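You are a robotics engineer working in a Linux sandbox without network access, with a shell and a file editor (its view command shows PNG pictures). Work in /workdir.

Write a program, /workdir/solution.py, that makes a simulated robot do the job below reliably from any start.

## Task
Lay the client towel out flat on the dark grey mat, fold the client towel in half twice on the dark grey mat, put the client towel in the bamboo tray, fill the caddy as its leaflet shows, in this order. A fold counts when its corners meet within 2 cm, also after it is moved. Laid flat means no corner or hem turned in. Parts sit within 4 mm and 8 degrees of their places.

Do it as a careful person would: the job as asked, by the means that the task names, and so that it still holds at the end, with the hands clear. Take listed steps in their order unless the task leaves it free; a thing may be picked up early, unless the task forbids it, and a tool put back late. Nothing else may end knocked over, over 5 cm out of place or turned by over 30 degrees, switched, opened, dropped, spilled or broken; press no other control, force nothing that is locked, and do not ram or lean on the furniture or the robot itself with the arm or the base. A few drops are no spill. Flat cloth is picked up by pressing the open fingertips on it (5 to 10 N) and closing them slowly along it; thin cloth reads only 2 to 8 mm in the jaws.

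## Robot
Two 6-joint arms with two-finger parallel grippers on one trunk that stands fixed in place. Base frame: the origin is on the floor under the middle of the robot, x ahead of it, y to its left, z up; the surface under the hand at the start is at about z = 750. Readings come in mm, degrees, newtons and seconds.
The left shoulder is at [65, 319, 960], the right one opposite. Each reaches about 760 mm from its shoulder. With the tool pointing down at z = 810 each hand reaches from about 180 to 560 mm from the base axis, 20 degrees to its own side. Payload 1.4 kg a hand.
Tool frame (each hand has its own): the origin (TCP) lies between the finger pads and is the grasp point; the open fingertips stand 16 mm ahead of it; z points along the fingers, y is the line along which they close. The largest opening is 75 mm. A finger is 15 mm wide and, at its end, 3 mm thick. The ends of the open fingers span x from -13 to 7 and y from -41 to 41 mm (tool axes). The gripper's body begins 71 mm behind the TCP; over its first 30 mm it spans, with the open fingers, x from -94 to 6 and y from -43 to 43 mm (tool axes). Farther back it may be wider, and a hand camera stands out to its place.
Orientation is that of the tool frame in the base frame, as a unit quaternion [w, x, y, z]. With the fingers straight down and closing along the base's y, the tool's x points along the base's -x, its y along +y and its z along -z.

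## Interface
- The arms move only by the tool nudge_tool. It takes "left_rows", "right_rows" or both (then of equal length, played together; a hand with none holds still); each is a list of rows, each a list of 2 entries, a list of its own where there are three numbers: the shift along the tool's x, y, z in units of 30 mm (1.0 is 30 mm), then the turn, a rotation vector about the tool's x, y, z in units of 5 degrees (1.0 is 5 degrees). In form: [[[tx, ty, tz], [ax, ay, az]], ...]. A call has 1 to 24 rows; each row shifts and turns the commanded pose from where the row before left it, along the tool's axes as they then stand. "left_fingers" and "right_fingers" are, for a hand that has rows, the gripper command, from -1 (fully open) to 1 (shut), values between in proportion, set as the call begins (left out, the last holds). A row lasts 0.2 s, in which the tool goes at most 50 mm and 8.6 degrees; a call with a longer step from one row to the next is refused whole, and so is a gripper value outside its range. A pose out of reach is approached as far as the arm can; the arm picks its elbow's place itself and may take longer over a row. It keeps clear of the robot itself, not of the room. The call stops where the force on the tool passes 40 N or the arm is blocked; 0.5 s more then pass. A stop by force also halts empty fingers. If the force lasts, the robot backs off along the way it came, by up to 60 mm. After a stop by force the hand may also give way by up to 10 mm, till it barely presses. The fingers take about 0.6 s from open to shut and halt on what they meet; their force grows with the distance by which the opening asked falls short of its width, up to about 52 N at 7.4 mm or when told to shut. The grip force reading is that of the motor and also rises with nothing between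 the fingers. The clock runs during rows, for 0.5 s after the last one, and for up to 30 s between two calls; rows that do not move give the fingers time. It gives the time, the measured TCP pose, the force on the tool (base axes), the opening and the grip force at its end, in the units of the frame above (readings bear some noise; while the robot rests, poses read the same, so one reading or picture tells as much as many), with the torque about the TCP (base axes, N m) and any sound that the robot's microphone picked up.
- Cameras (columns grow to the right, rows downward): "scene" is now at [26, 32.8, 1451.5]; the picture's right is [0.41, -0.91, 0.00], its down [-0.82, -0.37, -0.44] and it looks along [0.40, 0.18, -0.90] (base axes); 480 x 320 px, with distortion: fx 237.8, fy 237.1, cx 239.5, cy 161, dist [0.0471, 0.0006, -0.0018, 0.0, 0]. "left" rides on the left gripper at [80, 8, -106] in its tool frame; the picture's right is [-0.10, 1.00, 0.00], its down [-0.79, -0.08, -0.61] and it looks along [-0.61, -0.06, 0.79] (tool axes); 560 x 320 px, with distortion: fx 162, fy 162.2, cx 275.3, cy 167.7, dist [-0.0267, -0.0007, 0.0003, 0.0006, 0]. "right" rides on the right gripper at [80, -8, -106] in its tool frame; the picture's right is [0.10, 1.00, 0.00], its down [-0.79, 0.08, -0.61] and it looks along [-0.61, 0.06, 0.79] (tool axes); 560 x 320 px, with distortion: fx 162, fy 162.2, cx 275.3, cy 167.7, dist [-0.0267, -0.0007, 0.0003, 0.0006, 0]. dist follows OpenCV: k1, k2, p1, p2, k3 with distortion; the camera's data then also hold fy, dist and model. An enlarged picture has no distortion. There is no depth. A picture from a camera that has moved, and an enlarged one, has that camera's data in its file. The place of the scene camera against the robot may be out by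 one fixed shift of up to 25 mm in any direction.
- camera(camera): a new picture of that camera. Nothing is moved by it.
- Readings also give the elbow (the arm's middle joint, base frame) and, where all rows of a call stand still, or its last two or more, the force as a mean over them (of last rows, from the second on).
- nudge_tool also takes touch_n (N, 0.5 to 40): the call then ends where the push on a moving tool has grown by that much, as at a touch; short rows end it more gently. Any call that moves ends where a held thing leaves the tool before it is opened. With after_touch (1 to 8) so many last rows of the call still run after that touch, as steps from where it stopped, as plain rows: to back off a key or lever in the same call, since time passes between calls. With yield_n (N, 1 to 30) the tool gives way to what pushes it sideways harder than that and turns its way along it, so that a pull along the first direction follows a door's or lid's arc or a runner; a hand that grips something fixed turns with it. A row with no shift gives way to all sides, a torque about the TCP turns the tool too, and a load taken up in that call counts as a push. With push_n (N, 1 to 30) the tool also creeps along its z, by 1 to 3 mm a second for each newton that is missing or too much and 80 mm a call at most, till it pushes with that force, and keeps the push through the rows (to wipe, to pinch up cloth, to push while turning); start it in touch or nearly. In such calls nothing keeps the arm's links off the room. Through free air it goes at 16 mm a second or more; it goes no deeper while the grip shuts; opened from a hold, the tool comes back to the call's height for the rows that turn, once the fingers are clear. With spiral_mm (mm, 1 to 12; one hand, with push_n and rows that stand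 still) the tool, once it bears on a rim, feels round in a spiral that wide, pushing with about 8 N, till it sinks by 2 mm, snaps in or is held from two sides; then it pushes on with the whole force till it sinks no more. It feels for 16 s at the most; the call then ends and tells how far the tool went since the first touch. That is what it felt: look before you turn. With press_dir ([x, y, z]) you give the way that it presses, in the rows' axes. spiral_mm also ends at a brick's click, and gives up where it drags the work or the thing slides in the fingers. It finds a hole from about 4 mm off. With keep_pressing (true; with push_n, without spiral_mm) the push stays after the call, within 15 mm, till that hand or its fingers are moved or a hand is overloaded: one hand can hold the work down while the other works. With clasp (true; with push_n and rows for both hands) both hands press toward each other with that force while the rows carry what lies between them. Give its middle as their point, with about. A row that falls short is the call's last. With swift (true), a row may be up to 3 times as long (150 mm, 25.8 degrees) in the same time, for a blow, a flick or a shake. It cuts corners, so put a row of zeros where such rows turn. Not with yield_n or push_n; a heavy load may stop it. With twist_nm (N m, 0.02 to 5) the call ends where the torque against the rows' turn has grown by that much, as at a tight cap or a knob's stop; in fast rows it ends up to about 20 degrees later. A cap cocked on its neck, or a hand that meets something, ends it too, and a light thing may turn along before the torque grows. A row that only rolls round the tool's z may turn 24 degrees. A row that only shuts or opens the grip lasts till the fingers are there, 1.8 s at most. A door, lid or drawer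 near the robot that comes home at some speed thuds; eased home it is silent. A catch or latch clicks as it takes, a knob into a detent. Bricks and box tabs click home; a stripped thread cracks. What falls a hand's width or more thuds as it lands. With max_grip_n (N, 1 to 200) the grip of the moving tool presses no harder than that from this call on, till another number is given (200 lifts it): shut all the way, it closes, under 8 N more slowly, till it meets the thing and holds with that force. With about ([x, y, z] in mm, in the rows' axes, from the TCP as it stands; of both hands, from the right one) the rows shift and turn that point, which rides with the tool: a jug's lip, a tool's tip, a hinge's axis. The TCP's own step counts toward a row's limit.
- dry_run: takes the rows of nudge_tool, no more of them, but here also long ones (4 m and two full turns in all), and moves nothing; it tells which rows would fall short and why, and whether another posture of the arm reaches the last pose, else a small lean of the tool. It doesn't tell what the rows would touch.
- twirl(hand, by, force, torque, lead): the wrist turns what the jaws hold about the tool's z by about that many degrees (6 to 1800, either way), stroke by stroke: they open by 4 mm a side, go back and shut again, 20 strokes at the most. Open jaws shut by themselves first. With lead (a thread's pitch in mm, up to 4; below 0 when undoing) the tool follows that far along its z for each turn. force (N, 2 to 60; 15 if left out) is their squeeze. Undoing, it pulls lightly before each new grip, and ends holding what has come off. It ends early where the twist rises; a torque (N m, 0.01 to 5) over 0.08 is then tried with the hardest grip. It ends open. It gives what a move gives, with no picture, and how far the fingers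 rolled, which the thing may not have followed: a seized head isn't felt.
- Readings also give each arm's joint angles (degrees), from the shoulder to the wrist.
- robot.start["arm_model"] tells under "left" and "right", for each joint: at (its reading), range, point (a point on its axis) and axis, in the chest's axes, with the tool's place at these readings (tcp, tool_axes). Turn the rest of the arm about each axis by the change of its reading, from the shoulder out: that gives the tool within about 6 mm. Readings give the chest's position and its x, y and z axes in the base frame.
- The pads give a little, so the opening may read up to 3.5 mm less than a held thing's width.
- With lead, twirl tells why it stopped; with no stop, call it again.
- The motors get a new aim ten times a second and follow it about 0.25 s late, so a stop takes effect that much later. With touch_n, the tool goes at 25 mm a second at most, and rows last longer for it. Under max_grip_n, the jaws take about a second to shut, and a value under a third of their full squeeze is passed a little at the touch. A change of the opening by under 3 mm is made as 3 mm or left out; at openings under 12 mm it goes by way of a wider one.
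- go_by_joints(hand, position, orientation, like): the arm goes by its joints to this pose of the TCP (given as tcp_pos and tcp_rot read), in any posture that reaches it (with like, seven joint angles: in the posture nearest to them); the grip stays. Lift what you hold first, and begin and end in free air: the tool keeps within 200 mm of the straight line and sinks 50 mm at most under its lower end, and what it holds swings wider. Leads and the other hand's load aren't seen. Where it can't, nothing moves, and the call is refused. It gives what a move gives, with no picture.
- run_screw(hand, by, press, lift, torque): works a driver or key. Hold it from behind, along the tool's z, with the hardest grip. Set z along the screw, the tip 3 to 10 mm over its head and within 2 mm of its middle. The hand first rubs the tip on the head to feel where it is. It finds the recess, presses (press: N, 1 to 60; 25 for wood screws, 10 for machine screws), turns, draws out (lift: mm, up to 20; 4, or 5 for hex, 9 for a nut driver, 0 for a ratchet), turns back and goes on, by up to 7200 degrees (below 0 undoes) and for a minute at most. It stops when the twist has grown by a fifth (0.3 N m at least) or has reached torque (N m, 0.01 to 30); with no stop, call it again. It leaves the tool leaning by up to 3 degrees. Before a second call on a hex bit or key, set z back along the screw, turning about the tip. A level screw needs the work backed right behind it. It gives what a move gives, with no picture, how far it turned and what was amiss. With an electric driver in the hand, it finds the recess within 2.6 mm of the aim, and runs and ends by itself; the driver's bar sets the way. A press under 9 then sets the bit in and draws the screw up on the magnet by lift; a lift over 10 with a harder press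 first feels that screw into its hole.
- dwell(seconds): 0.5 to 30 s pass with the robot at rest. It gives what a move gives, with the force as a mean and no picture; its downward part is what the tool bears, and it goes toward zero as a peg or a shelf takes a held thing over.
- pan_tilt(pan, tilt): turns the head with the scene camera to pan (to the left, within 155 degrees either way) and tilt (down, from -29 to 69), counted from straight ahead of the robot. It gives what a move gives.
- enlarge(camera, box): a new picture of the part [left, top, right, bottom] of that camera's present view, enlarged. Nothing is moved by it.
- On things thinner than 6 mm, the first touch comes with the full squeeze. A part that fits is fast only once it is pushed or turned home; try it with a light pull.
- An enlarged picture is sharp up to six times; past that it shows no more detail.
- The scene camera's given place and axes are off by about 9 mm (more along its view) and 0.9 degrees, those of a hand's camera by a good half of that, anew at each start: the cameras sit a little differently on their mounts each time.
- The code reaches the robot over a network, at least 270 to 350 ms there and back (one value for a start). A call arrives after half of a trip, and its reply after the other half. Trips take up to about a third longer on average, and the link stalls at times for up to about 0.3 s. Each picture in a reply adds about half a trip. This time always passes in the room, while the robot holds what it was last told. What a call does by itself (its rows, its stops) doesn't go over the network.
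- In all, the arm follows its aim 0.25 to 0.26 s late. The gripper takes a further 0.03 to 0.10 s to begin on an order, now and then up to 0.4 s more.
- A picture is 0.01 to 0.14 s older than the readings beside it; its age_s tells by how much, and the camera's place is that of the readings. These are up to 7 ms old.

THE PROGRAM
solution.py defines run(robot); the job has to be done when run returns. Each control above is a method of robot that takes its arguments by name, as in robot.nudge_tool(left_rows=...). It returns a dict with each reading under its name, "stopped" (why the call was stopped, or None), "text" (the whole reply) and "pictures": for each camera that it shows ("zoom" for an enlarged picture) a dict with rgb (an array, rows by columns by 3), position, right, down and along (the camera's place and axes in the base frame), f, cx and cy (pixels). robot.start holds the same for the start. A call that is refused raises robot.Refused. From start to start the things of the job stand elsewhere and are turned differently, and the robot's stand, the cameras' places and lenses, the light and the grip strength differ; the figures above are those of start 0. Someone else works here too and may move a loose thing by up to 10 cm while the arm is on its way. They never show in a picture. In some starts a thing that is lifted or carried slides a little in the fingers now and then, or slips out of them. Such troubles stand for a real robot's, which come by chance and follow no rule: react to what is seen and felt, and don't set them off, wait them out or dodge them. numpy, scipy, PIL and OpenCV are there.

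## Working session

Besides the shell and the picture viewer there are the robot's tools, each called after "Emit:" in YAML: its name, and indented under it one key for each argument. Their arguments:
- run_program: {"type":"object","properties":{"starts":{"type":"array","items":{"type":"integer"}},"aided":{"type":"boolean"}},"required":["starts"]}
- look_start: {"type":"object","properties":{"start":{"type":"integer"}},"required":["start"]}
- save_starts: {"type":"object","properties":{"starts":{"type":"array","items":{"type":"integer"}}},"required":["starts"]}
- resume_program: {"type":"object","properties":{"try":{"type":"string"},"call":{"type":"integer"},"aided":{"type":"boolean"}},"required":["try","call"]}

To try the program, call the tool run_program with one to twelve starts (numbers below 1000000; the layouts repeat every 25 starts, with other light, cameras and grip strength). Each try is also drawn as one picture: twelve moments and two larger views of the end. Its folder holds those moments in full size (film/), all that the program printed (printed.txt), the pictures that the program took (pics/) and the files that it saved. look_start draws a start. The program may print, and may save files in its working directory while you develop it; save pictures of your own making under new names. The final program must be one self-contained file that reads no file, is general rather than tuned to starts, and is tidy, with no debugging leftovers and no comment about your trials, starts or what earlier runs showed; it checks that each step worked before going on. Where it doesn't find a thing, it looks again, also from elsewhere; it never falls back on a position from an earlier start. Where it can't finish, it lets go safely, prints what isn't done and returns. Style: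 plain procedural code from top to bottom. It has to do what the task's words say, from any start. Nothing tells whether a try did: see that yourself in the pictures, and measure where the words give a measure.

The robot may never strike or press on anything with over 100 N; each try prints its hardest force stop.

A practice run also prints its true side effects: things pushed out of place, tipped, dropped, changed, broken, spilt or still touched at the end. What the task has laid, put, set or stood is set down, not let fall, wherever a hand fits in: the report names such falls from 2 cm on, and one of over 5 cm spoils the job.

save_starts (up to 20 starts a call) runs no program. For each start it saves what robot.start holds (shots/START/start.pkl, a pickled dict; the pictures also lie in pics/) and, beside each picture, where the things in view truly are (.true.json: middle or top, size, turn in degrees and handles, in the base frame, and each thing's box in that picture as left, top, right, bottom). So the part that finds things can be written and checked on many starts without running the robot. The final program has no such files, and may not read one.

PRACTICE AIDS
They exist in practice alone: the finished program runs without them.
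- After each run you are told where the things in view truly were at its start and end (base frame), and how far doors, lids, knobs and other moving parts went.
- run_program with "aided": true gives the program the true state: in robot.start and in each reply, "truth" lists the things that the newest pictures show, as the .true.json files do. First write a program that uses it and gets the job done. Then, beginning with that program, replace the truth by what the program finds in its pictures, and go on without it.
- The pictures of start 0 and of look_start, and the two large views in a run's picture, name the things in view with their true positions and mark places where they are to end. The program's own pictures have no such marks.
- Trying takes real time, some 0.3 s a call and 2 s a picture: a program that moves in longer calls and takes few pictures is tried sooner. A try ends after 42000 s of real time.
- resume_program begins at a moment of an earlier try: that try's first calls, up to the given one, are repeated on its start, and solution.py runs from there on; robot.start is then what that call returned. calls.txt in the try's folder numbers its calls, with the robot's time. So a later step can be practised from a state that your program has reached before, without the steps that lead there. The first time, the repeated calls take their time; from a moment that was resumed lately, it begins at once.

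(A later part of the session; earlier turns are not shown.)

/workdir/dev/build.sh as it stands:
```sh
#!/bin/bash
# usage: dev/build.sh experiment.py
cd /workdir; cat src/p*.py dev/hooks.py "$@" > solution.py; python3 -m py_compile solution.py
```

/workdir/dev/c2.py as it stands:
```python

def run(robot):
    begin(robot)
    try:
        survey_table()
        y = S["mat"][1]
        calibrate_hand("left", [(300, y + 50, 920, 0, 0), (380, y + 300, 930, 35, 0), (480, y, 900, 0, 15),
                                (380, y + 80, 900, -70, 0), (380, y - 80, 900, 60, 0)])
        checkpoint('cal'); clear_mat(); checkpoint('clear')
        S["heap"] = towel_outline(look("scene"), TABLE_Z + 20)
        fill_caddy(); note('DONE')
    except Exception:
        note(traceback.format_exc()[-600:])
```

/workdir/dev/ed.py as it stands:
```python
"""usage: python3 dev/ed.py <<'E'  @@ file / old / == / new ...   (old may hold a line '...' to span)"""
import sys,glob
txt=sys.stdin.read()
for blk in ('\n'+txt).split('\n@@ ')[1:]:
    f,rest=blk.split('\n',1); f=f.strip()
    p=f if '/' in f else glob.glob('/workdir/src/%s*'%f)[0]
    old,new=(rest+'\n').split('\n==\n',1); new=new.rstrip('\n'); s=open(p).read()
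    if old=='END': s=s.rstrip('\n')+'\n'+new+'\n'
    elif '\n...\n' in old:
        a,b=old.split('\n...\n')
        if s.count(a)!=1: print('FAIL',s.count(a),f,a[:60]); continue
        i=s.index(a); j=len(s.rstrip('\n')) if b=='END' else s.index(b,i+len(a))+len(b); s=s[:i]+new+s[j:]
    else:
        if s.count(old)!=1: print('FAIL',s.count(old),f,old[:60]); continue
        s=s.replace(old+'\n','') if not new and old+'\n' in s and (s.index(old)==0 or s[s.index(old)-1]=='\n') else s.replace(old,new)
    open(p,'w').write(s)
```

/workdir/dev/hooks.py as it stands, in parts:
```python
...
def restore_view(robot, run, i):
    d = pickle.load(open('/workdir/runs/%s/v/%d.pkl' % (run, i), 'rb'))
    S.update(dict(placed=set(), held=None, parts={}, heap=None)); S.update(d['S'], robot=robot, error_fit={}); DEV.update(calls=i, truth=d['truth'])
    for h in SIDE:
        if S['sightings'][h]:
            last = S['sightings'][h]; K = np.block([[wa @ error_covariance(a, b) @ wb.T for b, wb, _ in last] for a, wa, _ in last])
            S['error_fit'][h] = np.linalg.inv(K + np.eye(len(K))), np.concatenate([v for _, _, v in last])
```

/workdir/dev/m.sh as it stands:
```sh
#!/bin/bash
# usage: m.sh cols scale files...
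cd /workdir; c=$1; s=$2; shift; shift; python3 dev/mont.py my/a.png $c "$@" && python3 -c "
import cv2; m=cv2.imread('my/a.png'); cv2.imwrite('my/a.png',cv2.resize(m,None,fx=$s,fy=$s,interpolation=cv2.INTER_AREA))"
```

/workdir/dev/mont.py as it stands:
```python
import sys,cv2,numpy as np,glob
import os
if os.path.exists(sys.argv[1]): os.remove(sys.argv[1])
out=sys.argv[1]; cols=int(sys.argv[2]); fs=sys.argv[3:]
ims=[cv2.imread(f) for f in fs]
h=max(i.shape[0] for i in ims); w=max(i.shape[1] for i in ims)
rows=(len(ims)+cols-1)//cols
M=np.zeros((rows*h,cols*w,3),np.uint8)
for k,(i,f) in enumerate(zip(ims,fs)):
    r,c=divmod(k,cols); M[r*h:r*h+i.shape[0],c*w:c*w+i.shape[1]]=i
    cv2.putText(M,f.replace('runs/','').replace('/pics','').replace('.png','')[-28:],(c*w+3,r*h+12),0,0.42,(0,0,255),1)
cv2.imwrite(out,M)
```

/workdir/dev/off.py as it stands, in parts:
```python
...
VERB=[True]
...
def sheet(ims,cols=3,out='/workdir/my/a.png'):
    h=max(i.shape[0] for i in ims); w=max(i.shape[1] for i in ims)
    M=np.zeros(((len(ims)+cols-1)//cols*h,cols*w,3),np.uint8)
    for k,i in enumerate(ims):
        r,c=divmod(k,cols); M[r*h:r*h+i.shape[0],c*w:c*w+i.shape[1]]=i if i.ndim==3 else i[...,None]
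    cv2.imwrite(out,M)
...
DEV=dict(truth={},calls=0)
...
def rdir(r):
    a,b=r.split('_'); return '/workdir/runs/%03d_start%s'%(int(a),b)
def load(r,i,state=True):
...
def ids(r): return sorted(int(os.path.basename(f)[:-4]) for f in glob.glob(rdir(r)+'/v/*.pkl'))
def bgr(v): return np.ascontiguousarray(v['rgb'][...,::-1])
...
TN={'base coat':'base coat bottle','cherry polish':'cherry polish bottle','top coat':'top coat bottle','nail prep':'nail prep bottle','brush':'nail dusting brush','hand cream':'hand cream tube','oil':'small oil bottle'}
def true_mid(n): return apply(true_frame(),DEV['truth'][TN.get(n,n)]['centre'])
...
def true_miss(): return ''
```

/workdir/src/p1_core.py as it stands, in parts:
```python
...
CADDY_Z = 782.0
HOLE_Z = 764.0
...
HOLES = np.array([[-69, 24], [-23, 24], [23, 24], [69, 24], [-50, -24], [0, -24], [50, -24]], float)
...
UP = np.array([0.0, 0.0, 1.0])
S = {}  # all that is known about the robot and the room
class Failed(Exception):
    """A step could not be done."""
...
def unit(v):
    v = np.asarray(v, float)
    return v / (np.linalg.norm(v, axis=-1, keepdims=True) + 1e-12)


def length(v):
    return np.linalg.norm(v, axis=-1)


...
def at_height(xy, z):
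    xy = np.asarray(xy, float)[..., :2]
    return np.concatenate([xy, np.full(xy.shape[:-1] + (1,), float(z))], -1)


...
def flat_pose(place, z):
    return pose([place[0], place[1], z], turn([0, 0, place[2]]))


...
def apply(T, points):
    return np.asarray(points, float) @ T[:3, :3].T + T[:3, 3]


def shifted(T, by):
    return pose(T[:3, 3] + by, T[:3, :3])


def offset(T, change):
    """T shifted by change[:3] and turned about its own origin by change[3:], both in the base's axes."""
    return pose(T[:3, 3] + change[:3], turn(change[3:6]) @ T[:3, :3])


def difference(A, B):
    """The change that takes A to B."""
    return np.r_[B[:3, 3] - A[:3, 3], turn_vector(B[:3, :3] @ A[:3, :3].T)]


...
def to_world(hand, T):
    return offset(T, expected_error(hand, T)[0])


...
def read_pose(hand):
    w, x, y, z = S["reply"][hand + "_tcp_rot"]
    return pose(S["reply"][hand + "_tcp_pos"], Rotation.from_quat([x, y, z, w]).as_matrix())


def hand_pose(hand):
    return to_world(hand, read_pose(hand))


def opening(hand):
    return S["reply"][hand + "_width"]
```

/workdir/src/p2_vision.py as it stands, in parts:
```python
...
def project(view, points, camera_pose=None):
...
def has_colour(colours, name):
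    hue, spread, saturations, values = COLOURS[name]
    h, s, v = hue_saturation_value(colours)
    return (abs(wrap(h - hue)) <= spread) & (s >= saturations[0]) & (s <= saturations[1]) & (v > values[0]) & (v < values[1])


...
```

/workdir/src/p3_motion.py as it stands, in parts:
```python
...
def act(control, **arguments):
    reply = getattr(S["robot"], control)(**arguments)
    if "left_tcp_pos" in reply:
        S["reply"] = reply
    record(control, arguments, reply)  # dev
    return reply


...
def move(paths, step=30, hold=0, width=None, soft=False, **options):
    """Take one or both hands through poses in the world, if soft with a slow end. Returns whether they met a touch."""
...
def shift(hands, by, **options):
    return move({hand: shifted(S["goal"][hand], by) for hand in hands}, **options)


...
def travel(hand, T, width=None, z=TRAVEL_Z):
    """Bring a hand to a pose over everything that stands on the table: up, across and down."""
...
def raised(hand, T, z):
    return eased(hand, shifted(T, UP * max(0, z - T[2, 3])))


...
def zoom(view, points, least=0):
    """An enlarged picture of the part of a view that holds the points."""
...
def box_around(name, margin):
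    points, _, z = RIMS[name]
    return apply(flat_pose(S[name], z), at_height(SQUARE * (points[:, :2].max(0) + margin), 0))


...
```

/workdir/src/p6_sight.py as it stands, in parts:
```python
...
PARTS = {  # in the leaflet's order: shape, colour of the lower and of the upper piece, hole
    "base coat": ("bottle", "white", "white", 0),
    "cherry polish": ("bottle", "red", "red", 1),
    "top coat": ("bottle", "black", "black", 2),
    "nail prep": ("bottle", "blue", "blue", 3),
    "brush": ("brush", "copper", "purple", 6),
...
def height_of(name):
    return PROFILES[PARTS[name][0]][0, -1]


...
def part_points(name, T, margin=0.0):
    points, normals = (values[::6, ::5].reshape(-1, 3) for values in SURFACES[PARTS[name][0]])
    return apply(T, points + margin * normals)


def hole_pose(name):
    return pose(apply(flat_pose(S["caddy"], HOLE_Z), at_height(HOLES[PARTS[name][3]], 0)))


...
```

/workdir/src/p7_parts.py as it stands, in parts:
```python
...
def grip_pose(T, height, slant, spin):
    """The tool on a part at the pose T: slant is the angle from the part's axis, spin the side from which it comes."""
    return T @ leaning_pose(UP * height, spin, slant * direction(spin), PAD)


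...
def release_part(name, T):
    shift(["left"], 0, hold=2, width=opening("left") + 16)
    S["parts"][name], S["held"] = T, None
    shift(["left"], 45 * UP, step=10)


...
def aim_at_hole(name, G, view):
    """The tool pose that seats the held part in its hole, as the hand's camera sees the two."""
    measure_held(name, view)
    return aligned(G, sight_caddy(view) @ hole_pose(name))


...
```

```bash
cd /workdir && cut -c1-200 runs/020_start8/log.txt | head -60; dev/m.sh 3 1 $(ls runs/020_start8/s_*caddy.png | head -4)  $(ls runs/020_start8/s_*held.png | head -2)
```

```text
305|613s locate left [ 0.9 -9.5 -5.5 -3.   0.3  3. ] [0. 0. 0. 0. 0. 0.] [ 1.  -0.7  0.8  0.  -0.  -0.2] {'mat': 30, 'tray': 0, 'caddy': 76} 1
306|613s sighted hand cream 0.79 [280.9 524.3 800.5] tilt 0.0 yaw -180 | err [-1.3  0.   0.5] 0
306|613s plan hand cream 64 30 [60. 15. 26.] [520.  632.1 764. ] [0. 0. 1.] [70.  10.3 28.2]
308|619s    come [-0.8 -0.1  1.5] 
310|626s grip hand cream [60. 15. 26.] [-0.7  1.1  0.  -0.1  0.1  0.2] w 25.4
314|632s locate left [-1.9 -5.2 -5.4 -2.3  0.5  3. ] [0. 0. 0. 0. 0. 0.] [ 1.9  0.5  0.6  0.  -0.1 -0.1] {'mat': 0, 'tray': 0, 'caddy': 133} 6
315|632s    held [-0.6  1.2  1.9  0.5  0.5 -0.1] w 25.4
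315|632s    held hand cream 0.82 [504.4 587.1 891.5] tilt 0.8 yaw 143 | err [-0.7 -0.1  0.5] 1
316|632s    caddy [-0.2 -0.1 -0.2 -0.   0.   0.   2.7  2.3  0. ] {'caddy': 68}
318|638s    come [-2.5 -1.  -3.2] ('true', array([ 3.3,  0.1, 26.5]), 0)
320|642s    come [1.1 1.  2.4] ('true', array([ 6.7,  2.5, 32.5]), 1)
322|642s    held [-0.7 -1.3  1.   0.5  0.5 -0. ] w 25.4
322|642s    held hand cream 0.85 [525.6 635.8 838.6] tilt 0.4 yaw 140 | err [0.3 1.3 1.6] 1
323|642s    caddy [ 0.5  0.3 -2.9 -0.  -0.1 -0.  -3.  -1.   0.3] {'caddy': 83}
325|647s    come [ 1.1 -2.9 -2.1] ('true', array([ 0.7, -2.4, 22.5]), 0)
327|651s    come [1.8 1.9 3.5] ('true', array([ 2. ,  2.5, 29.5]), 2)
329|654s    come [0.8 0.8 1.7] ('true', array([ 0.8,  1.4, 27.5]), 1)
331|658s    come [-3.3 -0.6 -2. ] ('true', array([-2.7, -1. , 22.5]), 1)
333|662s    come [-2.1 -0.1 -1.2] ('true', array([-1.5,  0.2, 23.5]), 1)
334|664s    lowered [-1.6 -0.6 14.6] [4.7, 3.2, -0.3] ('true', array([-1.5,  0.2, 18.5]), 1)
338|670s locate left [-0.9 -4.9 -4.9 -2.2  0.5  3. ] [0. 0. 0. 0. 0. 0.] [ 0.1  1.4 -0.2  0.   0.   0.2] {'mat': 0, 'tray': 0, 'caddy': 133} 4
339|670s    held [-2.6 -0.6 -0.9 -0.3 -0.3  0. ] w 25.4
339|670s    held hand cream 0.84 [502.8 586.8 888.9] tilt 1.4 yaw 63 | err [-0.4  1.7 -0.1] 0
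340|670s    caddy [ 0.1  0.2 -0.2 -0.  -0.  -0.  -2.  -1.7 -0.1] {'caddy': 120}
342|676s    come [-1.2 -0.7 -2.7] ('true', array([-3.5, -3.9, 26.5]), 1)
344|676s    held [ 0.6  1.   0.5 -0.5  1.4  0. ] w 25.4
344|676s    held hand cream 0.82 [515.2 630.6 833.2] tilt 1.7 yaw 49 | err [-0.2  2.3  1.2] 1
345|676s    caddy [-0.3 -0.1 -1.3 -0.   0.   0.   1.8  1.1  0.2] {'caddy': 73}
347|681s    come [-0.9 -2.6 -0.7] ('true', array([-0.4, -3.2, 22.5]), 2)
349|684s    come [0.4 0.3 0.7] ('true', array([ 1.8, -1. , 24.5]), 2)
350|687s    lowered [ 3.8  1.8 11.7] [-4.5, -1.5, 1.3] ('true', array([ 3.4, -0.5, 13.5]), 3)
351|689s    lowered [ 5.6  3.5 13.4] [-6.0, -4.7, 3.1] ('true', array([ 6.6,  0.7, 16.5]), 3)
355|693s locate left [-0.9 -4.6 -5.  -2.2  0.5  3. ] [0. 0. 0. 0. 0. 0.] [-0.   0.6 -0.5 -0.   0.1  0.2] {'mat': 0, 'tray': 0, 'caddy': 131} 1
356|693s    held [-0.  -0.4 -0.6 -0.  -0.3  0. ] w 25.4
356|693s    held hand cream 0.87 [500.2 586.4 887.8] tilt 2.6 yaw 54 | err [0.1 1.3 0.8] 2
357|693s    caddy [ 0.1  0.1 -0.5 -0.   0.1  0.  -0.4 -0.6 -0. ] {'caddy': 127}
359|699s    come [-2.6 -1.5  0.2] ('true', array([-2.6, -3.9, 30.5]), 1)
361|699s    held [ 0.1 -0.  -0.2  0.   0.3 -0. ] w 25.4
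361|699s    held hand cream 0.8 [516.7 630.6 837.3] tilt 0.6 yaw 39 | err [-0.7  2.2  0.3] 1
362|699s    caddy [ 0.  -0.   0.2 -0.1  0.  -0.  -0.3  0.6  0.1] {'caddy': 82}
363|703s    come [-2.3 -2.  -0.6] ('true', array([-2.5, -1.1, 20.5]), 1)
365|707s    come [0.5 0.1 0.8] ('true', array([-0.3,  0.2, 21.5]), 1)
366|709s    lowered [ 1.2  1.5 18.7] [-7.7, -4.4, -1.2] ('true', array([ 1.8,  1.5, 18.5]), 2)
370|713s locate left [-0.9 -4.4 -5.1 -2.3  0.5  3. ] [0. 0. 0. 0. 0. 0.] [-0.5 -0.3 -0.5 -0.   0.1  0.2] {'mat': 0, 'tray': 0, 'caddy': 132} 3
371|713s    held [-0.3 -0.5  0.   0.1 -0.7  0. ] w 25.4
371|713s    held hand cream 0.86 [500.8 586.4 888.7] tilt 2.1 yaw 48 | err [-0.4  1.3  0.7] 2
372|713s    caddy [ 0.1  0.1 -0.3 -0.   0.   0.  -1.  -0.2 -0. ] {'caddy': 125}
374|719s    come [-3.  -2.  -3.9] ('true', array([-6.7, -3. , 25.5]), 1)
376|723s    come [0.1 0.8 1.7] ('true', array([-2.3, -0.7, 31.5]), 1)
378|723s    held [ 1.6  0.3  1.  -0.2  0.8 -0. ] w 25.4
378|723s    held hand cream 0.83 [517.1 632.5 836.8] tilt 0.6 yaw 50 | err [-0.3  2.1  0.8] 1
379|723s    caddy [ 0.5  0.3  1.9 -0.1  0.  -0.  -3.1 -2.2 -0.1] {'caddy': 40}
380|727s    come [ 1.  -1.4  0.2] ('true', array([-6.3, -5.1, 20.5]), 1)
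382|731s    come [ 0.4 -0.5 -0.7] ('true', array([-7.1, -3.7, 20.5]), 1)
383|733s    lowered [ 2.   4.8 17.4] [-2.0, -2.5, 1.1] ('true', array([-4.9, -0.9, 17.5]), 2)
387|739s locate left [ 0.3 -5.4 -4.  -2.4  1.2  2.9] [0. 0. 0. 0. 0. 0.] [-3.4 -0.3 -0.7 -0.1 -0.1  0.3] {'mat': 65, 'tray': 6, 'caddy': 80} 6
388|739s    held [-2.2 -0.2 -0.8 -1.2  3.   0.2] w 25.4
388|739s    held hand cream 0.88 [329.5 423.4 884.8] tilt 6.1 yaw 21 | err [-0.5 -0.7 -1.2] 6
390|745s    come [-3.3 -1.  -1.1] ('true', array([-146.7, -181.9,   -6.5]), 0)
391|747s    lowered [-0.3 -0.2 -1.8] [-3.4, -1.6, 5.2] ('true', array([-144.4, -179.6,  -14.5]), 0)
```

View /workdir/my/a.png

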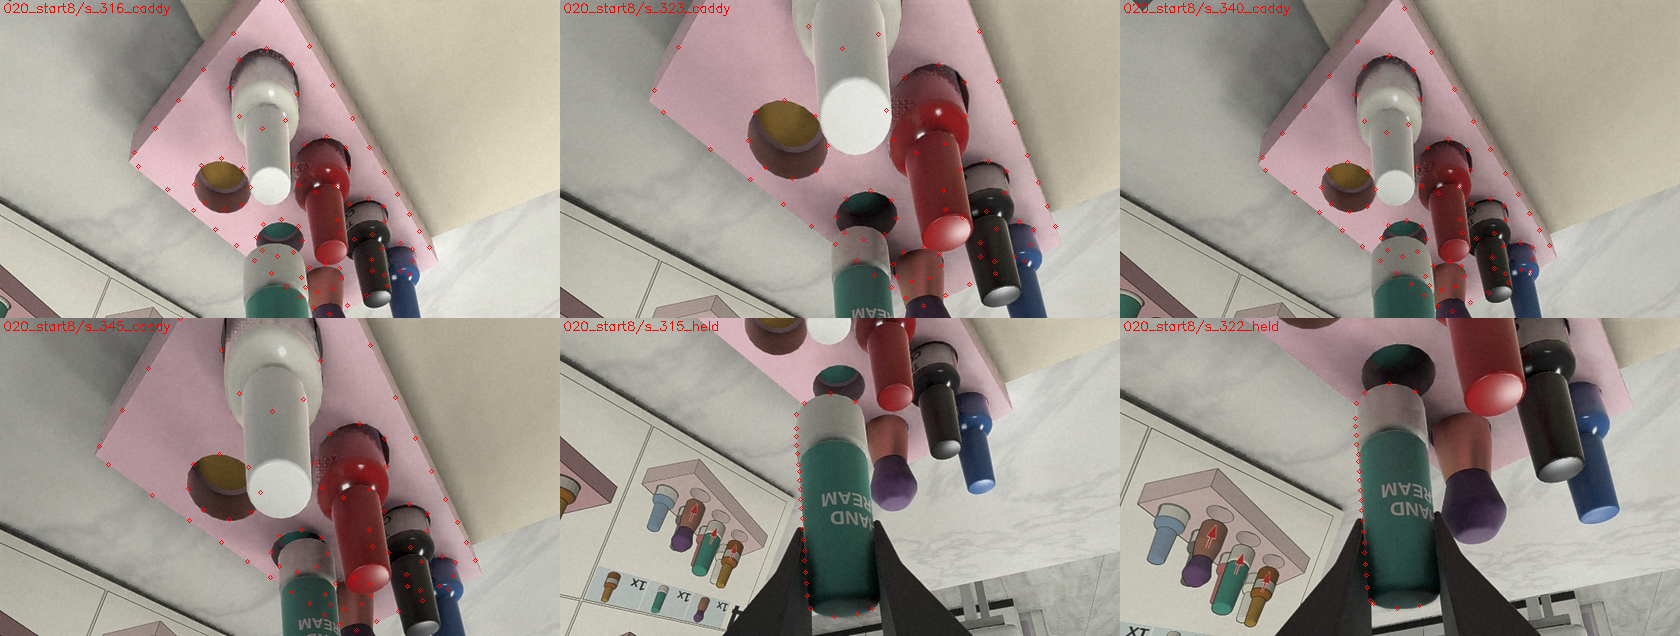

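```bash
cd /workdir && cat > dev/e6.py <<'E'
exec(open('/workdir/dev/off.py').read())
VERB[0]=False
IM=[]
for r in sys.argv[1:]:
  for f in sorted(glob.glob(rdir(r)+'/s_*_caddy.png')):
    i=int(os.path.basename(f).split('_')[1])
    v=load(r,i); zoom=lambda *a,**k: v
    held=hand_pose('left')@S['held']
    name=min(PARTS,key=lambda n: length(true_mid(n)-apply(held,UP*40)) if TN[n] in DEV['truth'] else 999)
    def note(*a): global N; N=a
    def save(tag,view,pts):
        m=bgr(view); m[np.isnan(view['image'][...,0])]//=2
        for u in project(view,pts): cv2.circle(m,(int(u[0]),int(u[1])),2,(0,0,255))
        IM.append(m)
    try: fix=sight_caddy(name,v) if 'name' in sight_caddy.__code__.co_varnames[:1] else sight_caddy(v)
    except Failed: print(i,'failed',N); continue
    est=(fix@hole_pose(name))[:3,3]-apply(held,UP*height_of(name)/2)
    t=DEV['truth']; c=t['manicure caddy']
    tru=apply(flat_pose(c['centre'][:2]+[S['caddy'][2]],HOLE_Z),at_height(HOLES[PARTS[name][3]],0))-t[TN[name]]['centre']
    print(r,i,name,est-tru,N[1:])
sheet(IM[:9])
E
python3 dev/e6.py 20_8
python3 dev/ed.py <<'E'
@@ p2
    if name in ("tray", "board"):  # their near sides show their walls
        fits &= (np.sum(normals * (eye - points), 1) < 0)[:, None] & ~has_colour(outer, name)
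==
    wall_shows = (np.sum(normals * (eye - points), 1) > 0)[:, None]
    if name in ("tray", "board"):
        fits &= ~wall_shows & ~has_colour(outer, name)
    if name == "caddy":
        fits &= ~wall_shows | has_colour(outer, "pink")
@@ p2
    "tray": (33, 16, (.3, .9), (.25, 9)),
==
    "pink": (340, 35, (.08, .55), (.15, 9)),
    "tray": (33, 16, (.3, .9), (.25, 9)),
@@ p7
def sight_caddy(view):
    """Correct the caddy's place by a picture of the left hand. Gives what takes the world's places to the hand's."""
    view = zoom(view, box_around("caddy", 8))
==
def sight_caddy(name, view):
    """Correct the caddy's place by a picture of the left hand, which holds a part. Gives what takes the world's places to the hand's."""
    view = zoom(view, box_around("caddy", 8))
    for other, T in {**S["parts"], name: hand_pose("left") @ S["held"]}.items():
        points = part_points(other, T)
        points = points[points[:, 2] > CADDY_Z + 4]
        if len(points) and (apply(np.linalg.inv(view["pose"]), points)[:, 2] > 5).all():
            cv2.fillConvexPoly(view["image"], cv2.convexHull(project(view, points).astype(np.int32)), (np.nan,) * 3)
@@ p7
sight_caddy(view) @ hole_pose(name))
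==
sight_caddy(name, view) @ hole_pose(name))
E
python3 dev/e6.py 20_8
```

```text
20_8 316 hand cream [ 3.1  1.8 -1.2] (array([-0.2, -0.1, -0.2, -0. ,  0. ,  0. ,  2.7,  2.3,  0. ]), {'caddy': 68})
20_8 323 hand cream [ 0.  -0.4  1.3] (array([ 0.5,  0.3, -2.9, -0. , -0.1, -0. , -3. , -1. ,  0.3]), {'caddy': 83})
20_8 340 hand cream [-1.6 -1.9 -0.7] (array([ 0.1,  0.2, -0.2, -0. , -0. , -0. , -2. , -1.7, -0.1]), {'caddy': 120})
20_8 345 hand cream [ 1.3 -1.5  0. ] (array([-0.3, -0.1, -1.3, -0. ,  0. ,  0. ,  1.8,  1.1,  0.2]), {'caddy': 73})
20_8 357 hand cream [-1.4 -1.  -0.3] (array([ 0.1,  0.1, -0.5, -0. ,  0.1,  0. , -0.4, -0.6, -0. ]), {'caddy': 127})
20_8 362 hand cream [-0.3 -1.3 -0.5] (array([ 0. , -0. ,  0.2, -0.1,  0. , -0. , -0.3,  0.6,  0.1]), {'caddy': 82})
20_8 372 hand cream [-2.3 -0.5 -0.3] (array([ 0.1,  0.1, -0.3, -0. ,  0. ,  0. , -1. , -0.2, -0. ]), {'caddy': 125})
20_8 379 hand cream [-1.1 -2.   3.3] (array([ 0.5,  0.3,  1.9, -0.1,  0. , -0. , -3.1, -2.2, -0.1]), {'caddy': 40})
20_8 316 hand cream [ 3.1  1.8 -1.2] (array([-0.2, -0.1, -0.3, -0. ,  0. ,  0. ,  2.7,  2.3,  0.1]), {'caddy': 65})
20_8 323 hand cream [ 0.5 -0.1  0.6] (array([ 0.5,  0.2, -2.3,  0. , -0.1, -0. , -2.7, -0.9,  0.3]), {'caddy': 56})
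20_8 340 hand cream [-1.5 -1.9 -0.7] (array([ 0.2,  0.1, -0.1, -0. ,  0. , -0. , -2. , -1.7, -0.2]), {'caddy': 111})
20_8 345 hand cream [ 1.4 -1.4 -0.1] (array([-0.3, -0.1, -1.2,  0. ,  0. ,  0. ,  1.9,  1.1,  0.1]), {'caddy': 73})
20_8 357 hand cream [-1.4 -1.  -0.3] (array([ 0.1,  0.1, -0.5, -0. ,  0.1,  0. , -0.3, -0.6, -0. ]), {'caddy': 115})
20_8 362 hand cream [-0.2 -1.3 -0.6] (array([ 0.1, -0.1,  0.3, -0.1,  0. , -0. , -0.3,  0.7, -0. ]), {'caddy': 80})
20_8 372 hand cream [-2.3 -0.5 -0.4] (array([ 0.1,  0.1, -0.3, -0. ,  0. ,  0. , -0.9, -0.1, -0. ]), {'caddy': 114})
20_8 379 hand cream [-0.8 -1.7  2.8] (array([ 0.5,  0.2,  2.4, -0.1,  0.1, -0. , -2.8, -2. , -0.4]), {'caddy': 45})
```

View /workdir/my/a.png

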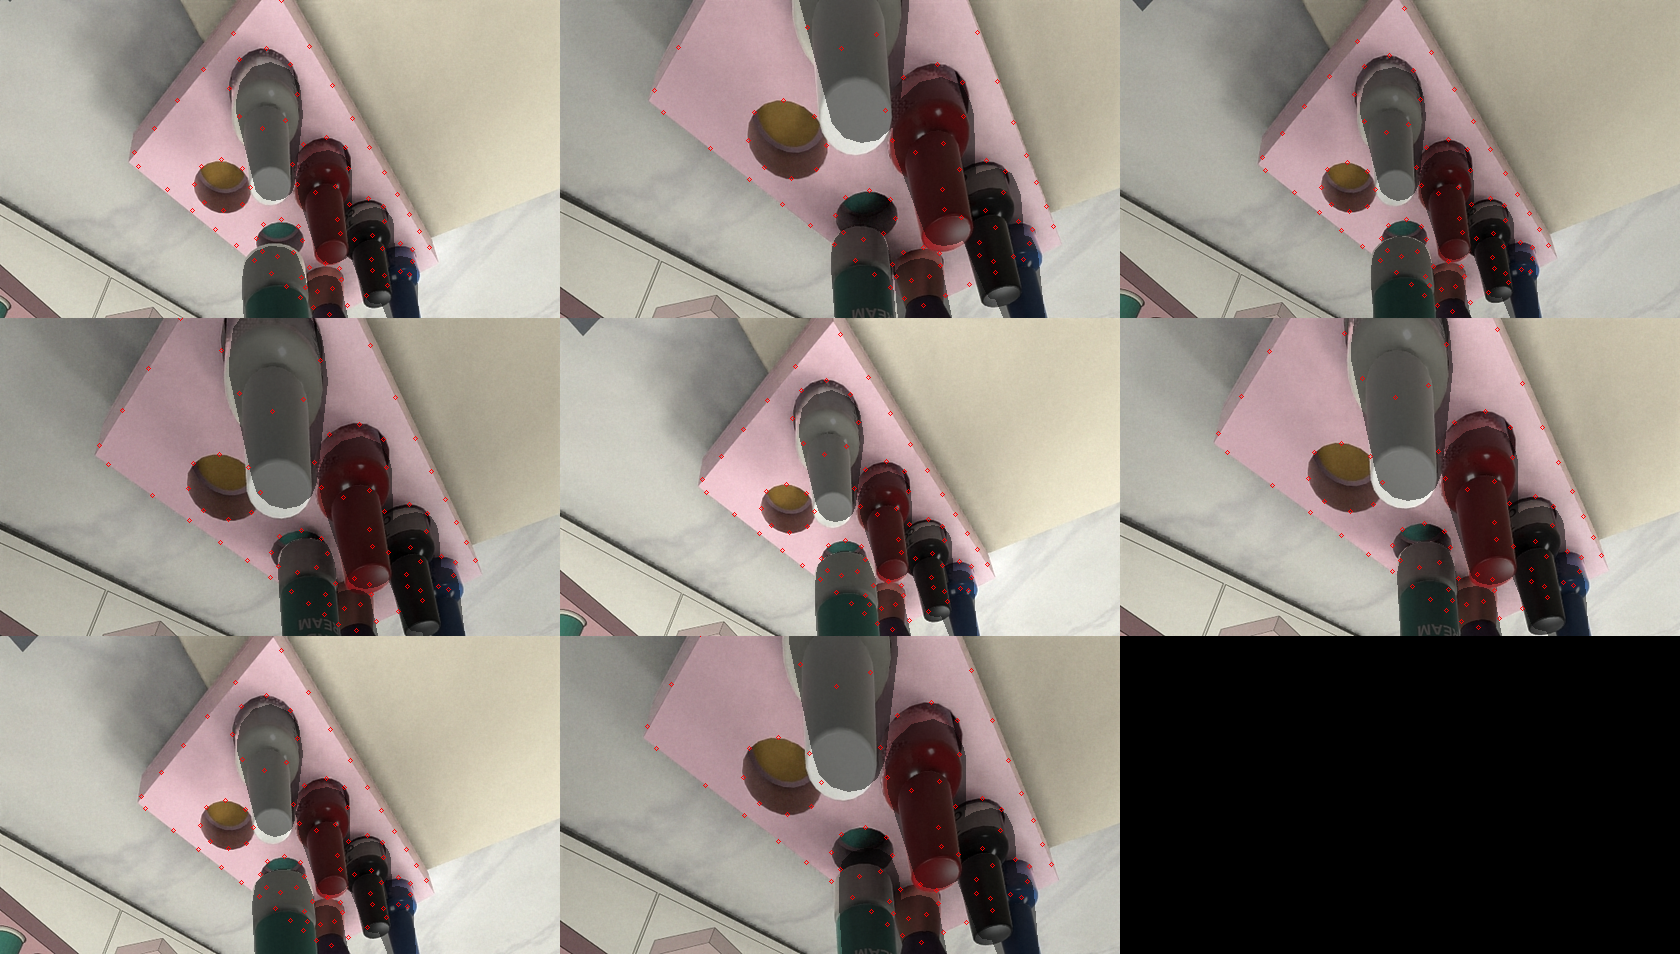

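```bash
cd /workdir && cat > dev/e7.py <<'E'
exec(open('/workdir/dev/off.py').read())
r=sys.argv[1]; last=None
for i in ids(r):
    if not int(sys.argv[2])<=i<=int(sys.argv[3]): continue
    d=pickle.load(open(rdir(r)+'/v/%d.pkl'%i,'rb')); v=d['view']
    if v['camera']!='scene': print(i,v['reading'][:3,3],d['S']['reply'].get('time'),d['S']['reply']['left_tcp_pos'],v.get('age_s'),d['S']['reply']['left_joint angles'])
E
python3 dev/e7.py 20_8 313 380
```

```text
314 [504.6 588.7 926.3] 632.1 [504.7, 587.8, 925.5] 0.036 [-29.5, 43.5, 0.0, 59.3, 50.4, 108.9, 32.4]
315 [503.5 587.3 924.1] 632.1 [504.7, 587.8, 925.5] 0.05 [-29.5, 43.5, 0.0, 59.3, 50.4, 108.9, 32.4]
316 [502.8 586.9 923. ] 632.1 [504.7, 587.8, 925.5] 0.043 [-29.5, 43.5, 0.0, 59.3, 50.4, 108.9, 32.4]
321 [523.2 636.4 871.2] 642.0 [524.1, 636.4, 873.6] 0.023 [-32.6, 57.5, 0.0, 46.1, 48.5, 108.8, 29.4]
322 [524.1 636.1 871.8] 642.0 [524.1, 636.4, 873.6] 0.031 [-32.6, 57.5, 0.0, 46.1, 48.5, 108.8, 29.4]
323 [524.5 636.3 871.8] 642.0 [524.1, 636.4, 873.6] 0.037 [-32.6, 57.5, 0.0, 46.1, 48.5, 108.8, 29.4]
338 [502.1 585.8 922.1] 669.5 [500.9, 585.3, 921.3] 0.035 [-29.3, 43.8, 0.0, 59.4, 51.3, 109.3, 32.5]
339 [501.9 585.9 921.8] 669.5 [500.9, 585.3, 921.3] 0.033 [-29.3, 43.8, 0.0, 59.4, 51.3, 109.3, 32.5]
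340 [502.  585.8 921.7] 669.5 [500.9, 585.3, 921.3] 0.025 [-29.3, 43.8, 0.0, 59.4, 51.3, 109.3, 32.5]
343 [513.8 630.2 866.8] 675.5 [514.0, 630.1, 867.1] 0.027 [-32.6, 54.2, 0.0, 53.7, 45.1, 109.0, 29.9]
344 [513.7 630.3 866.7] 675.5 [514.0, 630.1, 867.1] 0.031 [-32.6, 54.2, 0.0, 53.7, 45.1, 109.0, 29.9]
345 [513.8 630.1 866.7] 675.5 [514.0, 630.1, 867.1] 0.051 [-32.6, 54.2, 0.0, 53.7, 45.1, 109.0, 29.9]
355 [499.6 585.7 920.7] 693.0 [499.4, 585.4, 920.6] 0.046 [-29.4, 43.5, 0.0, 60.1, 51.0, 109.4, 32.5]
356 [499.6 585.7 920.7] 693.0 [499.4, 585.4, 920.6] 0.023 [-29.4, 43.5, 0.0, 60.1, 51.0, 109.4, 32.5]
357 [499.6 585.7 920.7] 693.0 [499.4, 585.4, 920.6] 0.047 [-29.4, 43.5, 0.0, 60.1, 51.0, 109.4, 32.5]
360 [515.3 630.3 870.9] 699.1 [515.0, 630.0, 870.9] 0.034 [-32.5, 52.9, 0.0, 55.5, 43.3, 109.3, 29.8]
361 [515.3 630.3 870.9] 699.1 [515.0, 630.0, 870.9] 0.022 [-32.5, 52.9, 0.0, 55.5, 43.3, 109.3, 29.8]
362 [515.3 630.3 870.9] 699.1 [515.0, 630.0, 870.9] 0.052 [-32.5, 52.9, 0.0, 55.5, 43.3, 109.3, 29.8]
370 [500.5 586.1 921.7] 713.1 [499.5, 585.4, 921.4] 0.053 [-29.4, 43.5, 0.0, 60.0, 51.0, 109.4, 32.5]
371 [500.5 586.1 921.7] 713.1 [499.5, 585.4, 921.4] 0.027 [-29.4, 43.5, 0.0, 60.0, 51.0, 109.4, 32.5]
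372 [500.5 586.1 921.7] 713.1 [499.5, 585.4, 921.4] 0.049 [-29.4, 43.5, 0.0, 60.0, 51.0, 109.4, 32.5]
377 [516.9 633.1 873.7] 723.1 [515.5, 632.7, 872.2] 0.036 [-32.7, 53.1, 0.0, 54.9, 43.4, 109.0, 29.2]
378 [515.8 632.6 870.6] 723.1 [515.5, 632.7, 872.2] 0.043 [-32.7, 53.1, 0.0, 54.9, 43.4, 109.0, 29.2]
379 [519.1 634.  875.8] 723.1 [515.5, 632.7, 872.2] 0.053 [-32.7, 53.1, 0.0, 54.9, 43.4, 109.0, 29.2]
```

```bash
cd /workdir && sed -n '1,2p;$p' runs/020_start8/calls.txt; python3 dev/ed.py <<'E'
@@ p3
def come_down(hand, T, point, tolerance):
==
def steady(hand):
    """Wait until a hand has stopped swinging."""
    for _ in range(6):
        before = read_pose(hand)
        act("dwell", seconds=0.5)
        note("      steady", difference(before, read_pose(hand))[:3]) if length(difference(before, read_pose(hand))[:3]) > 0.4 else 0  # dev
        if length(difference(before, read_pose(hand))[:3]) < 0.4:
            return


def come_down(hand, T, point, tolerance):
@@ p3
for z in (8, 4, 0)]}, step=14, soft=True)
==
for z in (8, 4, 0)]}, step=14, soft=True)
        steady(hand)
@@ p7
    tool, held = hand_pose("left"), S["held"]
    if opening("left") < 8:
        raise Failed("the %s has slipped out of the fingers" % name)
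    view = zoom(view, [part_points(name, shifted(tool @ held, -slide * UP), 10) for slide in (0, 20)])
    view["image"] = view["bare"]
==
    if opening("left") < 8:
        raise Failed("the %s has slipped out of the fingers" % name)
    view = zoom(view, [part_points(name, shifted(hand_pose("left") @ S["held"], -slide * UP), 10) for slide in (0, 20)])
    view["image"], tool, held = view["bare"], to_world("left", view["reading"]), S["held"]
@@ p7
    tool = hand_pose("left")

    def setting(change):
        return offset(tool, change) @ S["mount"]["left"]
==
    tool = to_world("left", view["reading"])

    def setting(change):
        return offset(tool, change) @ S["mount"]["left"]
@@ p3
def look(camera):
==
def look(camera):
    if camera != "scene":
        steady(camera)
E
cat > dev/c3.py <<'E'

def run(robot):
    restore_view(robot, '020_start8', 314); name = DEV['part'] = 'hand cream'
    try:
        G = grip_pose(hole_pose(name), 64, 30, 70)
        P = aim_at_hole(name, G, look('left'))
        move({"left": [raised("left", P, 920), shifted(P, 45 * UP)]}, step=20)
        for off in ((0, 0), (2, 0), (0, -2.5), (-3.5, 0), (3, 3), (-2, 4.5)):
            note('OFFSET', off)
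            come_down("left", shifted(P, 30 * UP), S["held"][:3, 3], 3)
            P = aim_at_hole(name, G, look("left")); Q = shifted(P, [*off, 0])
            come_down("left", shifted(Q, 21.5 * UP), S["held"][:3, 3], 1)
            def where(tag): 
                m = (hand_pose("left") @ S["held"] - P @ S["held"])[:3, 3]; note(tag, m, S['reply']['left_ft_force'], true_miss(), DEV['truth']['manicure caddy']['centre']); return m
            move({'left': shifted(Q, 12 * UP)}, step=2)
            if where('plain')[2] > 15:
                shift(['left'], 0, hold=3, push_n=8, spiral_mm=6, press_dir=(-hand_pose('left')[2, :3]).tolist())
                where('spiral')
            travel('left', shifted(P, 45 * UP), z=P[2, 3] + 45)
    except Exception:
        note(traceback.format_exc()[-600:])
E
dev/build.sh dev/c3.py
```

```text
1 0.9 s go_by_joints
2 4.2 s nudge_tool
393 750.4 s nudge_tool
```

Emit:
resume_program:
  try: "020_start8"
  call: 314
  aided: true

```text
start 8: the program ran to its end; ended at 706 s after 51 calls; force stops 0; side effects: mc cream is still touched; picture: runs/021_start8/film.png
truly, at the start (base frame, mm): client towel middle [295.0, 214.0, 779.0], its own corners [[227.0, 134.0, 753.0], [308.0, 243.0, 753.0], [414.0, 310.0, 753.0], [214.0, 134.0, 781.0]], 20% lying open; dark grey mat top [380.0, 250.0, 750.0], turned -90.0 degrees; bamboo tray top [394.0, 2.0, 754.0], turned -70.0 degrees; manicure caddy middle [498.0, 623.0, 770.0], turned 103.0 degrees; base coat bottle middle [205.0, 758.0, 764.0], turned -180.0 degrees; cherry polish bottle middle [332.0, 683.0, 797.0], turned 128.0 degrees; top coat bottle middle [388.0, 570.0, 797.0], turned -9.0 degrees; nail prep bottle middle [200.0, 591.0, 797.0],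 turned 81.0 degrees; small oil bottle middle [281.0, 583.0, 797.0], turned 21.0 degrees; hand cream tube middle [283.0, 525.0, 800.0], turned -65.0 degrees; nail dusting brush middle [368.0, 464.0, 765.0], turned 175.0 degrees; bamboo tray middle [394.0, 2.0, 760.0], turned -70.0 degrees; caddy board middle [350.0, 602.0, 754.0], turned -90.0 degrees
truly, at the end (base frame, mm): client towel middle [295.0, 214.0, 779.0], its own corners [[227.0, 134.0, 753.0], [308.0, 243.0, 753.0], [414.0, 310.0, 753.0], [214.0, 134.0, 781.0]], 20% lying open; dark grey mat top [380.0, 250.0, 750.0], turned -90.0 degrees; bamboo tray top [394.0, 2.0, 754.0], turned -70.0 degrees; manicure caddy middle [499.0, 623.0, 770.0], turned 103.0 degrees; base coat bottle middle [493.0, 552.0, 804.0], turned -117.0 degrees; cherry polish bottle middle [483.0, 595.0, 804.0], turned 148.0 degrees; top coat bottle middle [472.0, 640.0, 804.0], turned 40.0 degrees; nail prep bottle middle [461.0, 684.0, 805.0], turned 110.0 degrees; hand cream tube middle [524.0, 631.0, 807.0], turned -58.0 degrees; nail dusting brush middle [512.0, 678.0, 802.0], turned -133.0 degrees; caddy board middle [350.0, 602.0, 754.0], turned -90.0 degrees; caddy leaflet middle [764.0, 562.0, 883.0], turned -79.0 degrees; bamboo tray middle [394.0, 2.0, 760.0], turned -70.0 degrees
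```

```bash
cd /workdir && grep -v "held \[" runs/021_start8/log.txt | sed "s/array//; s/'true', //" | cut -c1-220 | head -90
```

```text
315|634s       steady [-1.9 -0.4 -1.9]
316|635s       steady [1.  0.8 1.6]
317|637s       steady [ 0.  -0.5 -0.3]
318|638s       steady [-0.3  0.4  0.1]
321|639s    held hand cream 0.77 [503.5 587.4 892.2] tilt 0.9 yaw -174 | err [-1.7  0.2  0.2] 1
322|639s    caddy [ 0.2  0.   0.  -0.   0.  -0.  -2.   0.   0.2] {'caddy': 121}
323|644s OFFSET (0, 0)
325|647s       steady [-0.9 -0.5 -2.6]
326|648s       steady [2.  1.1 2.4]
327|650s       steady [0.7 0.4 1.8]
328|651s       steady [0.9 0.1 1.8]
329|652s    come [1.3 2.  1.2] (([ 1.8,  1.6, 30.5]), 0)
330|654s       steady [-3.2 -2.4 -5.7]
331|655s       steady [3.6 2.2 5.7]
332|656s       steady [-2.3 -0.7 -3.7]
333|658s       steady [1.3 0.4 2.3]
334|659s       steady [-1.4 -0.9 -2.3]
335|660s       steady [2.2 1.1 4.1]
337|660s    held hand cream 0.86 [517.  632.2 834.1] tilt 1.1 yaw 35 | err [-0.4  0.8  1.1] 1
338|660s    caddy [-0.2  0.1 -0.7 -0.1 -0.  -0.   0.7  0.1  0.1] {'caddy': 79}
341|667s    come [-2.2 -0.8 -2.1] (([-1.6, -1.1, 19.5]), 1)
344|672s       steady [-0.3  0.4 -0.7]
345|674s       steady [2.9 1.6 4.9]
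346|675s       steady [-1.8 -1.  -2.6]
347|676s    come [ 1.4 -0.9 -0.5] (([ 1.9,  0.3, 20.5]), 0)
350|681s       steady [ 0.1 -0.4 -1.5]
351|683s       steady [1.  1.1 0. ]
352|684s       steady [ 0.3 -0.4 -0.1]
353|685s       steady [-0.3  0.4  0. ]
354|687s       steady [ 0.3 -0.4  0. ]
355|688s    come [2.2 0.9 0.7] (([ 3. ,  1.3, 22.5]), 1)
358|693s       steady [-0.1 -0.2 -1.8]
359|695s       steady [-1.1 -0.6 -1.7]
360|696s       steady [1.3 0.5 1.6]
361|697s       steady [-0.6 -0.1 -0.9]
362|699s       steady [2.7 1.8 4.3]
363|700s       steady [-1.6 -0.8 -2.1]
363|700s    come [ 0.5 -0.1  0. ] (([ 1.8,  0.3, 21.5]), 0)
364|702s plain [-0.6  1.  16.1] [4.8, 1.7, 5.6] (([ 0.7,  0.5, 17.5]), 3) [498.0, 623.0, 770.0]
365|705s TEXT nudge_tool ['the left tool went since the first touch: [2.0, 1.7, -17.0]']
365|705s STOP stopped in row 4 (left hand): it sank and bears again, or is held from two sides; the commanded pose is now the measured one
365|705s  in run
    shift(['left'], 0, hold=3, push_n=8, spiral_mm=6, press_dir=(-hand_pose('left')[2, :3]).tolist())
    ~~~~~^^^^^^^^^^^^^^^^^^^^^^^^^^^^^^^^^^^^^^^^^^^^^^^^^^^^^^^^^^^^^^^^^^^^^^^^^^^^^^^^^^^^^^^^^^^^
  File "solution.py", line 643, in shift
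    return move({hand: shifted(S["goal"][hand], by) for hand in hands}, **options)
  File "solution.py", line 627, in move
    raise Failed("a move was stopped: " + reply["stopped"])
<run_path>.Failed: a move was stopped: stopped in row 4 (left hand): it sank and bears again, or is held from two sides; the commanded pose is now the measured one
```

```bash
cd /workdir && python3 dev/ed.py <<'E'
@@ p3
def steady(hand):
...
            return


def come_down
==
def steady(hand):
    """Give a far stretched arm time to stop swinging."""
    for _ in range(3 if S["reply"][hand + "_joint angles"][3] < 72 else 0):
        before = read_pose(hand)
        act("dwell", seconds=0.5)
        if length(difference(before, read_pose(hand))[:3]) < 0.4:
            return
        note("      swinging", difference(before, read_pose(hand))[:3], S["reply"][hand + "_joint angles"])  # dev


def come_down
@@ p3
    for gain in (1, 0.8, 0.6, 0.6, 0):
==
    for gain in (1, 0.7, 0.5, 0):
@@ p3
            if "as much as was asked" not in reply["stopped"]:
==
            if "as much as was asked" not in reply["stopped"] and "spiral_mm" not in options:
@@ p7
def lower_part(P):
...
    return miss[2] < 6 and length(miss[:2]) < 8
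==
def lower_into_hole(P):
    """Lower the held part, feeling for the hole if it meets the rim. Returns whether it has got down to the tool pose P."""
    def miss():
        return (hand_pose("left") @ S["held"] - P @ S["held"])[:3, 3]

    move({"left": shifted(P, 10 * UP)}, step=2.5)
    note("   entered", miss(), S["reply"]["left_ft_force"], true_miss())  # dev
    if 14 < miss()[2] < 24:
        shift(["left"], 0, hold=3, push_n=6, spiral_mm=6, press_dir=(-hand_pose("left")[2, :3]).tolist())
    if miss()[2] <= 14:
        shift(["left"], (P[2, 3] - 1.5 - S["goal"]["left"][2, 3]) * UP, step=3)
    note("   lowered", miss(), S["reply"]["left_ft_force"], true_miss())  # dev
    return miss()[2] < 6 and length(miss()[:2]) < 10
@@ p7
    lower_part(P)
    release_part(name, goal)
==
    move({"left": shifted(P, -3 * UP)}, step=2.5)
    release_part(name, goal)
@@ p7
    for nudge in (0, 0, -2, 2):
==
    for _ in range(3):
@@ p7
        P = shifted(aim_at_hole(name, G, look("left")), nudge * unit(at_height(P[:3, 0], 0)))
==
        P = aim_at_hole(name, G, look("left"))
@@ p7
        if lower_part(P):
            release_part(name, hole_pose(name))
            S["placed"].add(name)
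            shift(["left"], 0, hold=1)
==
        if lower_into_hole(P):
            release_part(name, hole_pose(name))
@@ p7
60 / min(room, 25) + 60 / min(gap, 15)
==
80 / min(room, 40) + 60 / min(gap, 15)
E
sed -i "s/    return 'true', np.array(t\[TN\[name\]\]\['centre'\])\(.*\), t\[TN\[name\]\]\['tilt'\]/    return '| true %s %s' % (np.array(t[TN[name]]['centre'])\1, t[TN[name]]['tilt'])/" dev/hooks.py; tail -9 dev/hooks.py | head -3 | cut -c1-150;  dev/build.sh dev/c2.py
```

```text
    if not t or not name or S.get('held') is None: return ''
    return '| true %s %s' % (np.array(t[TN[name]]['centre']) - apply(flat_pose(t['manicure caddy']['centre'][:2] + [S['caddy'][2]], HOLE_Z), at_height
def restore_view(robot, run, i):
```

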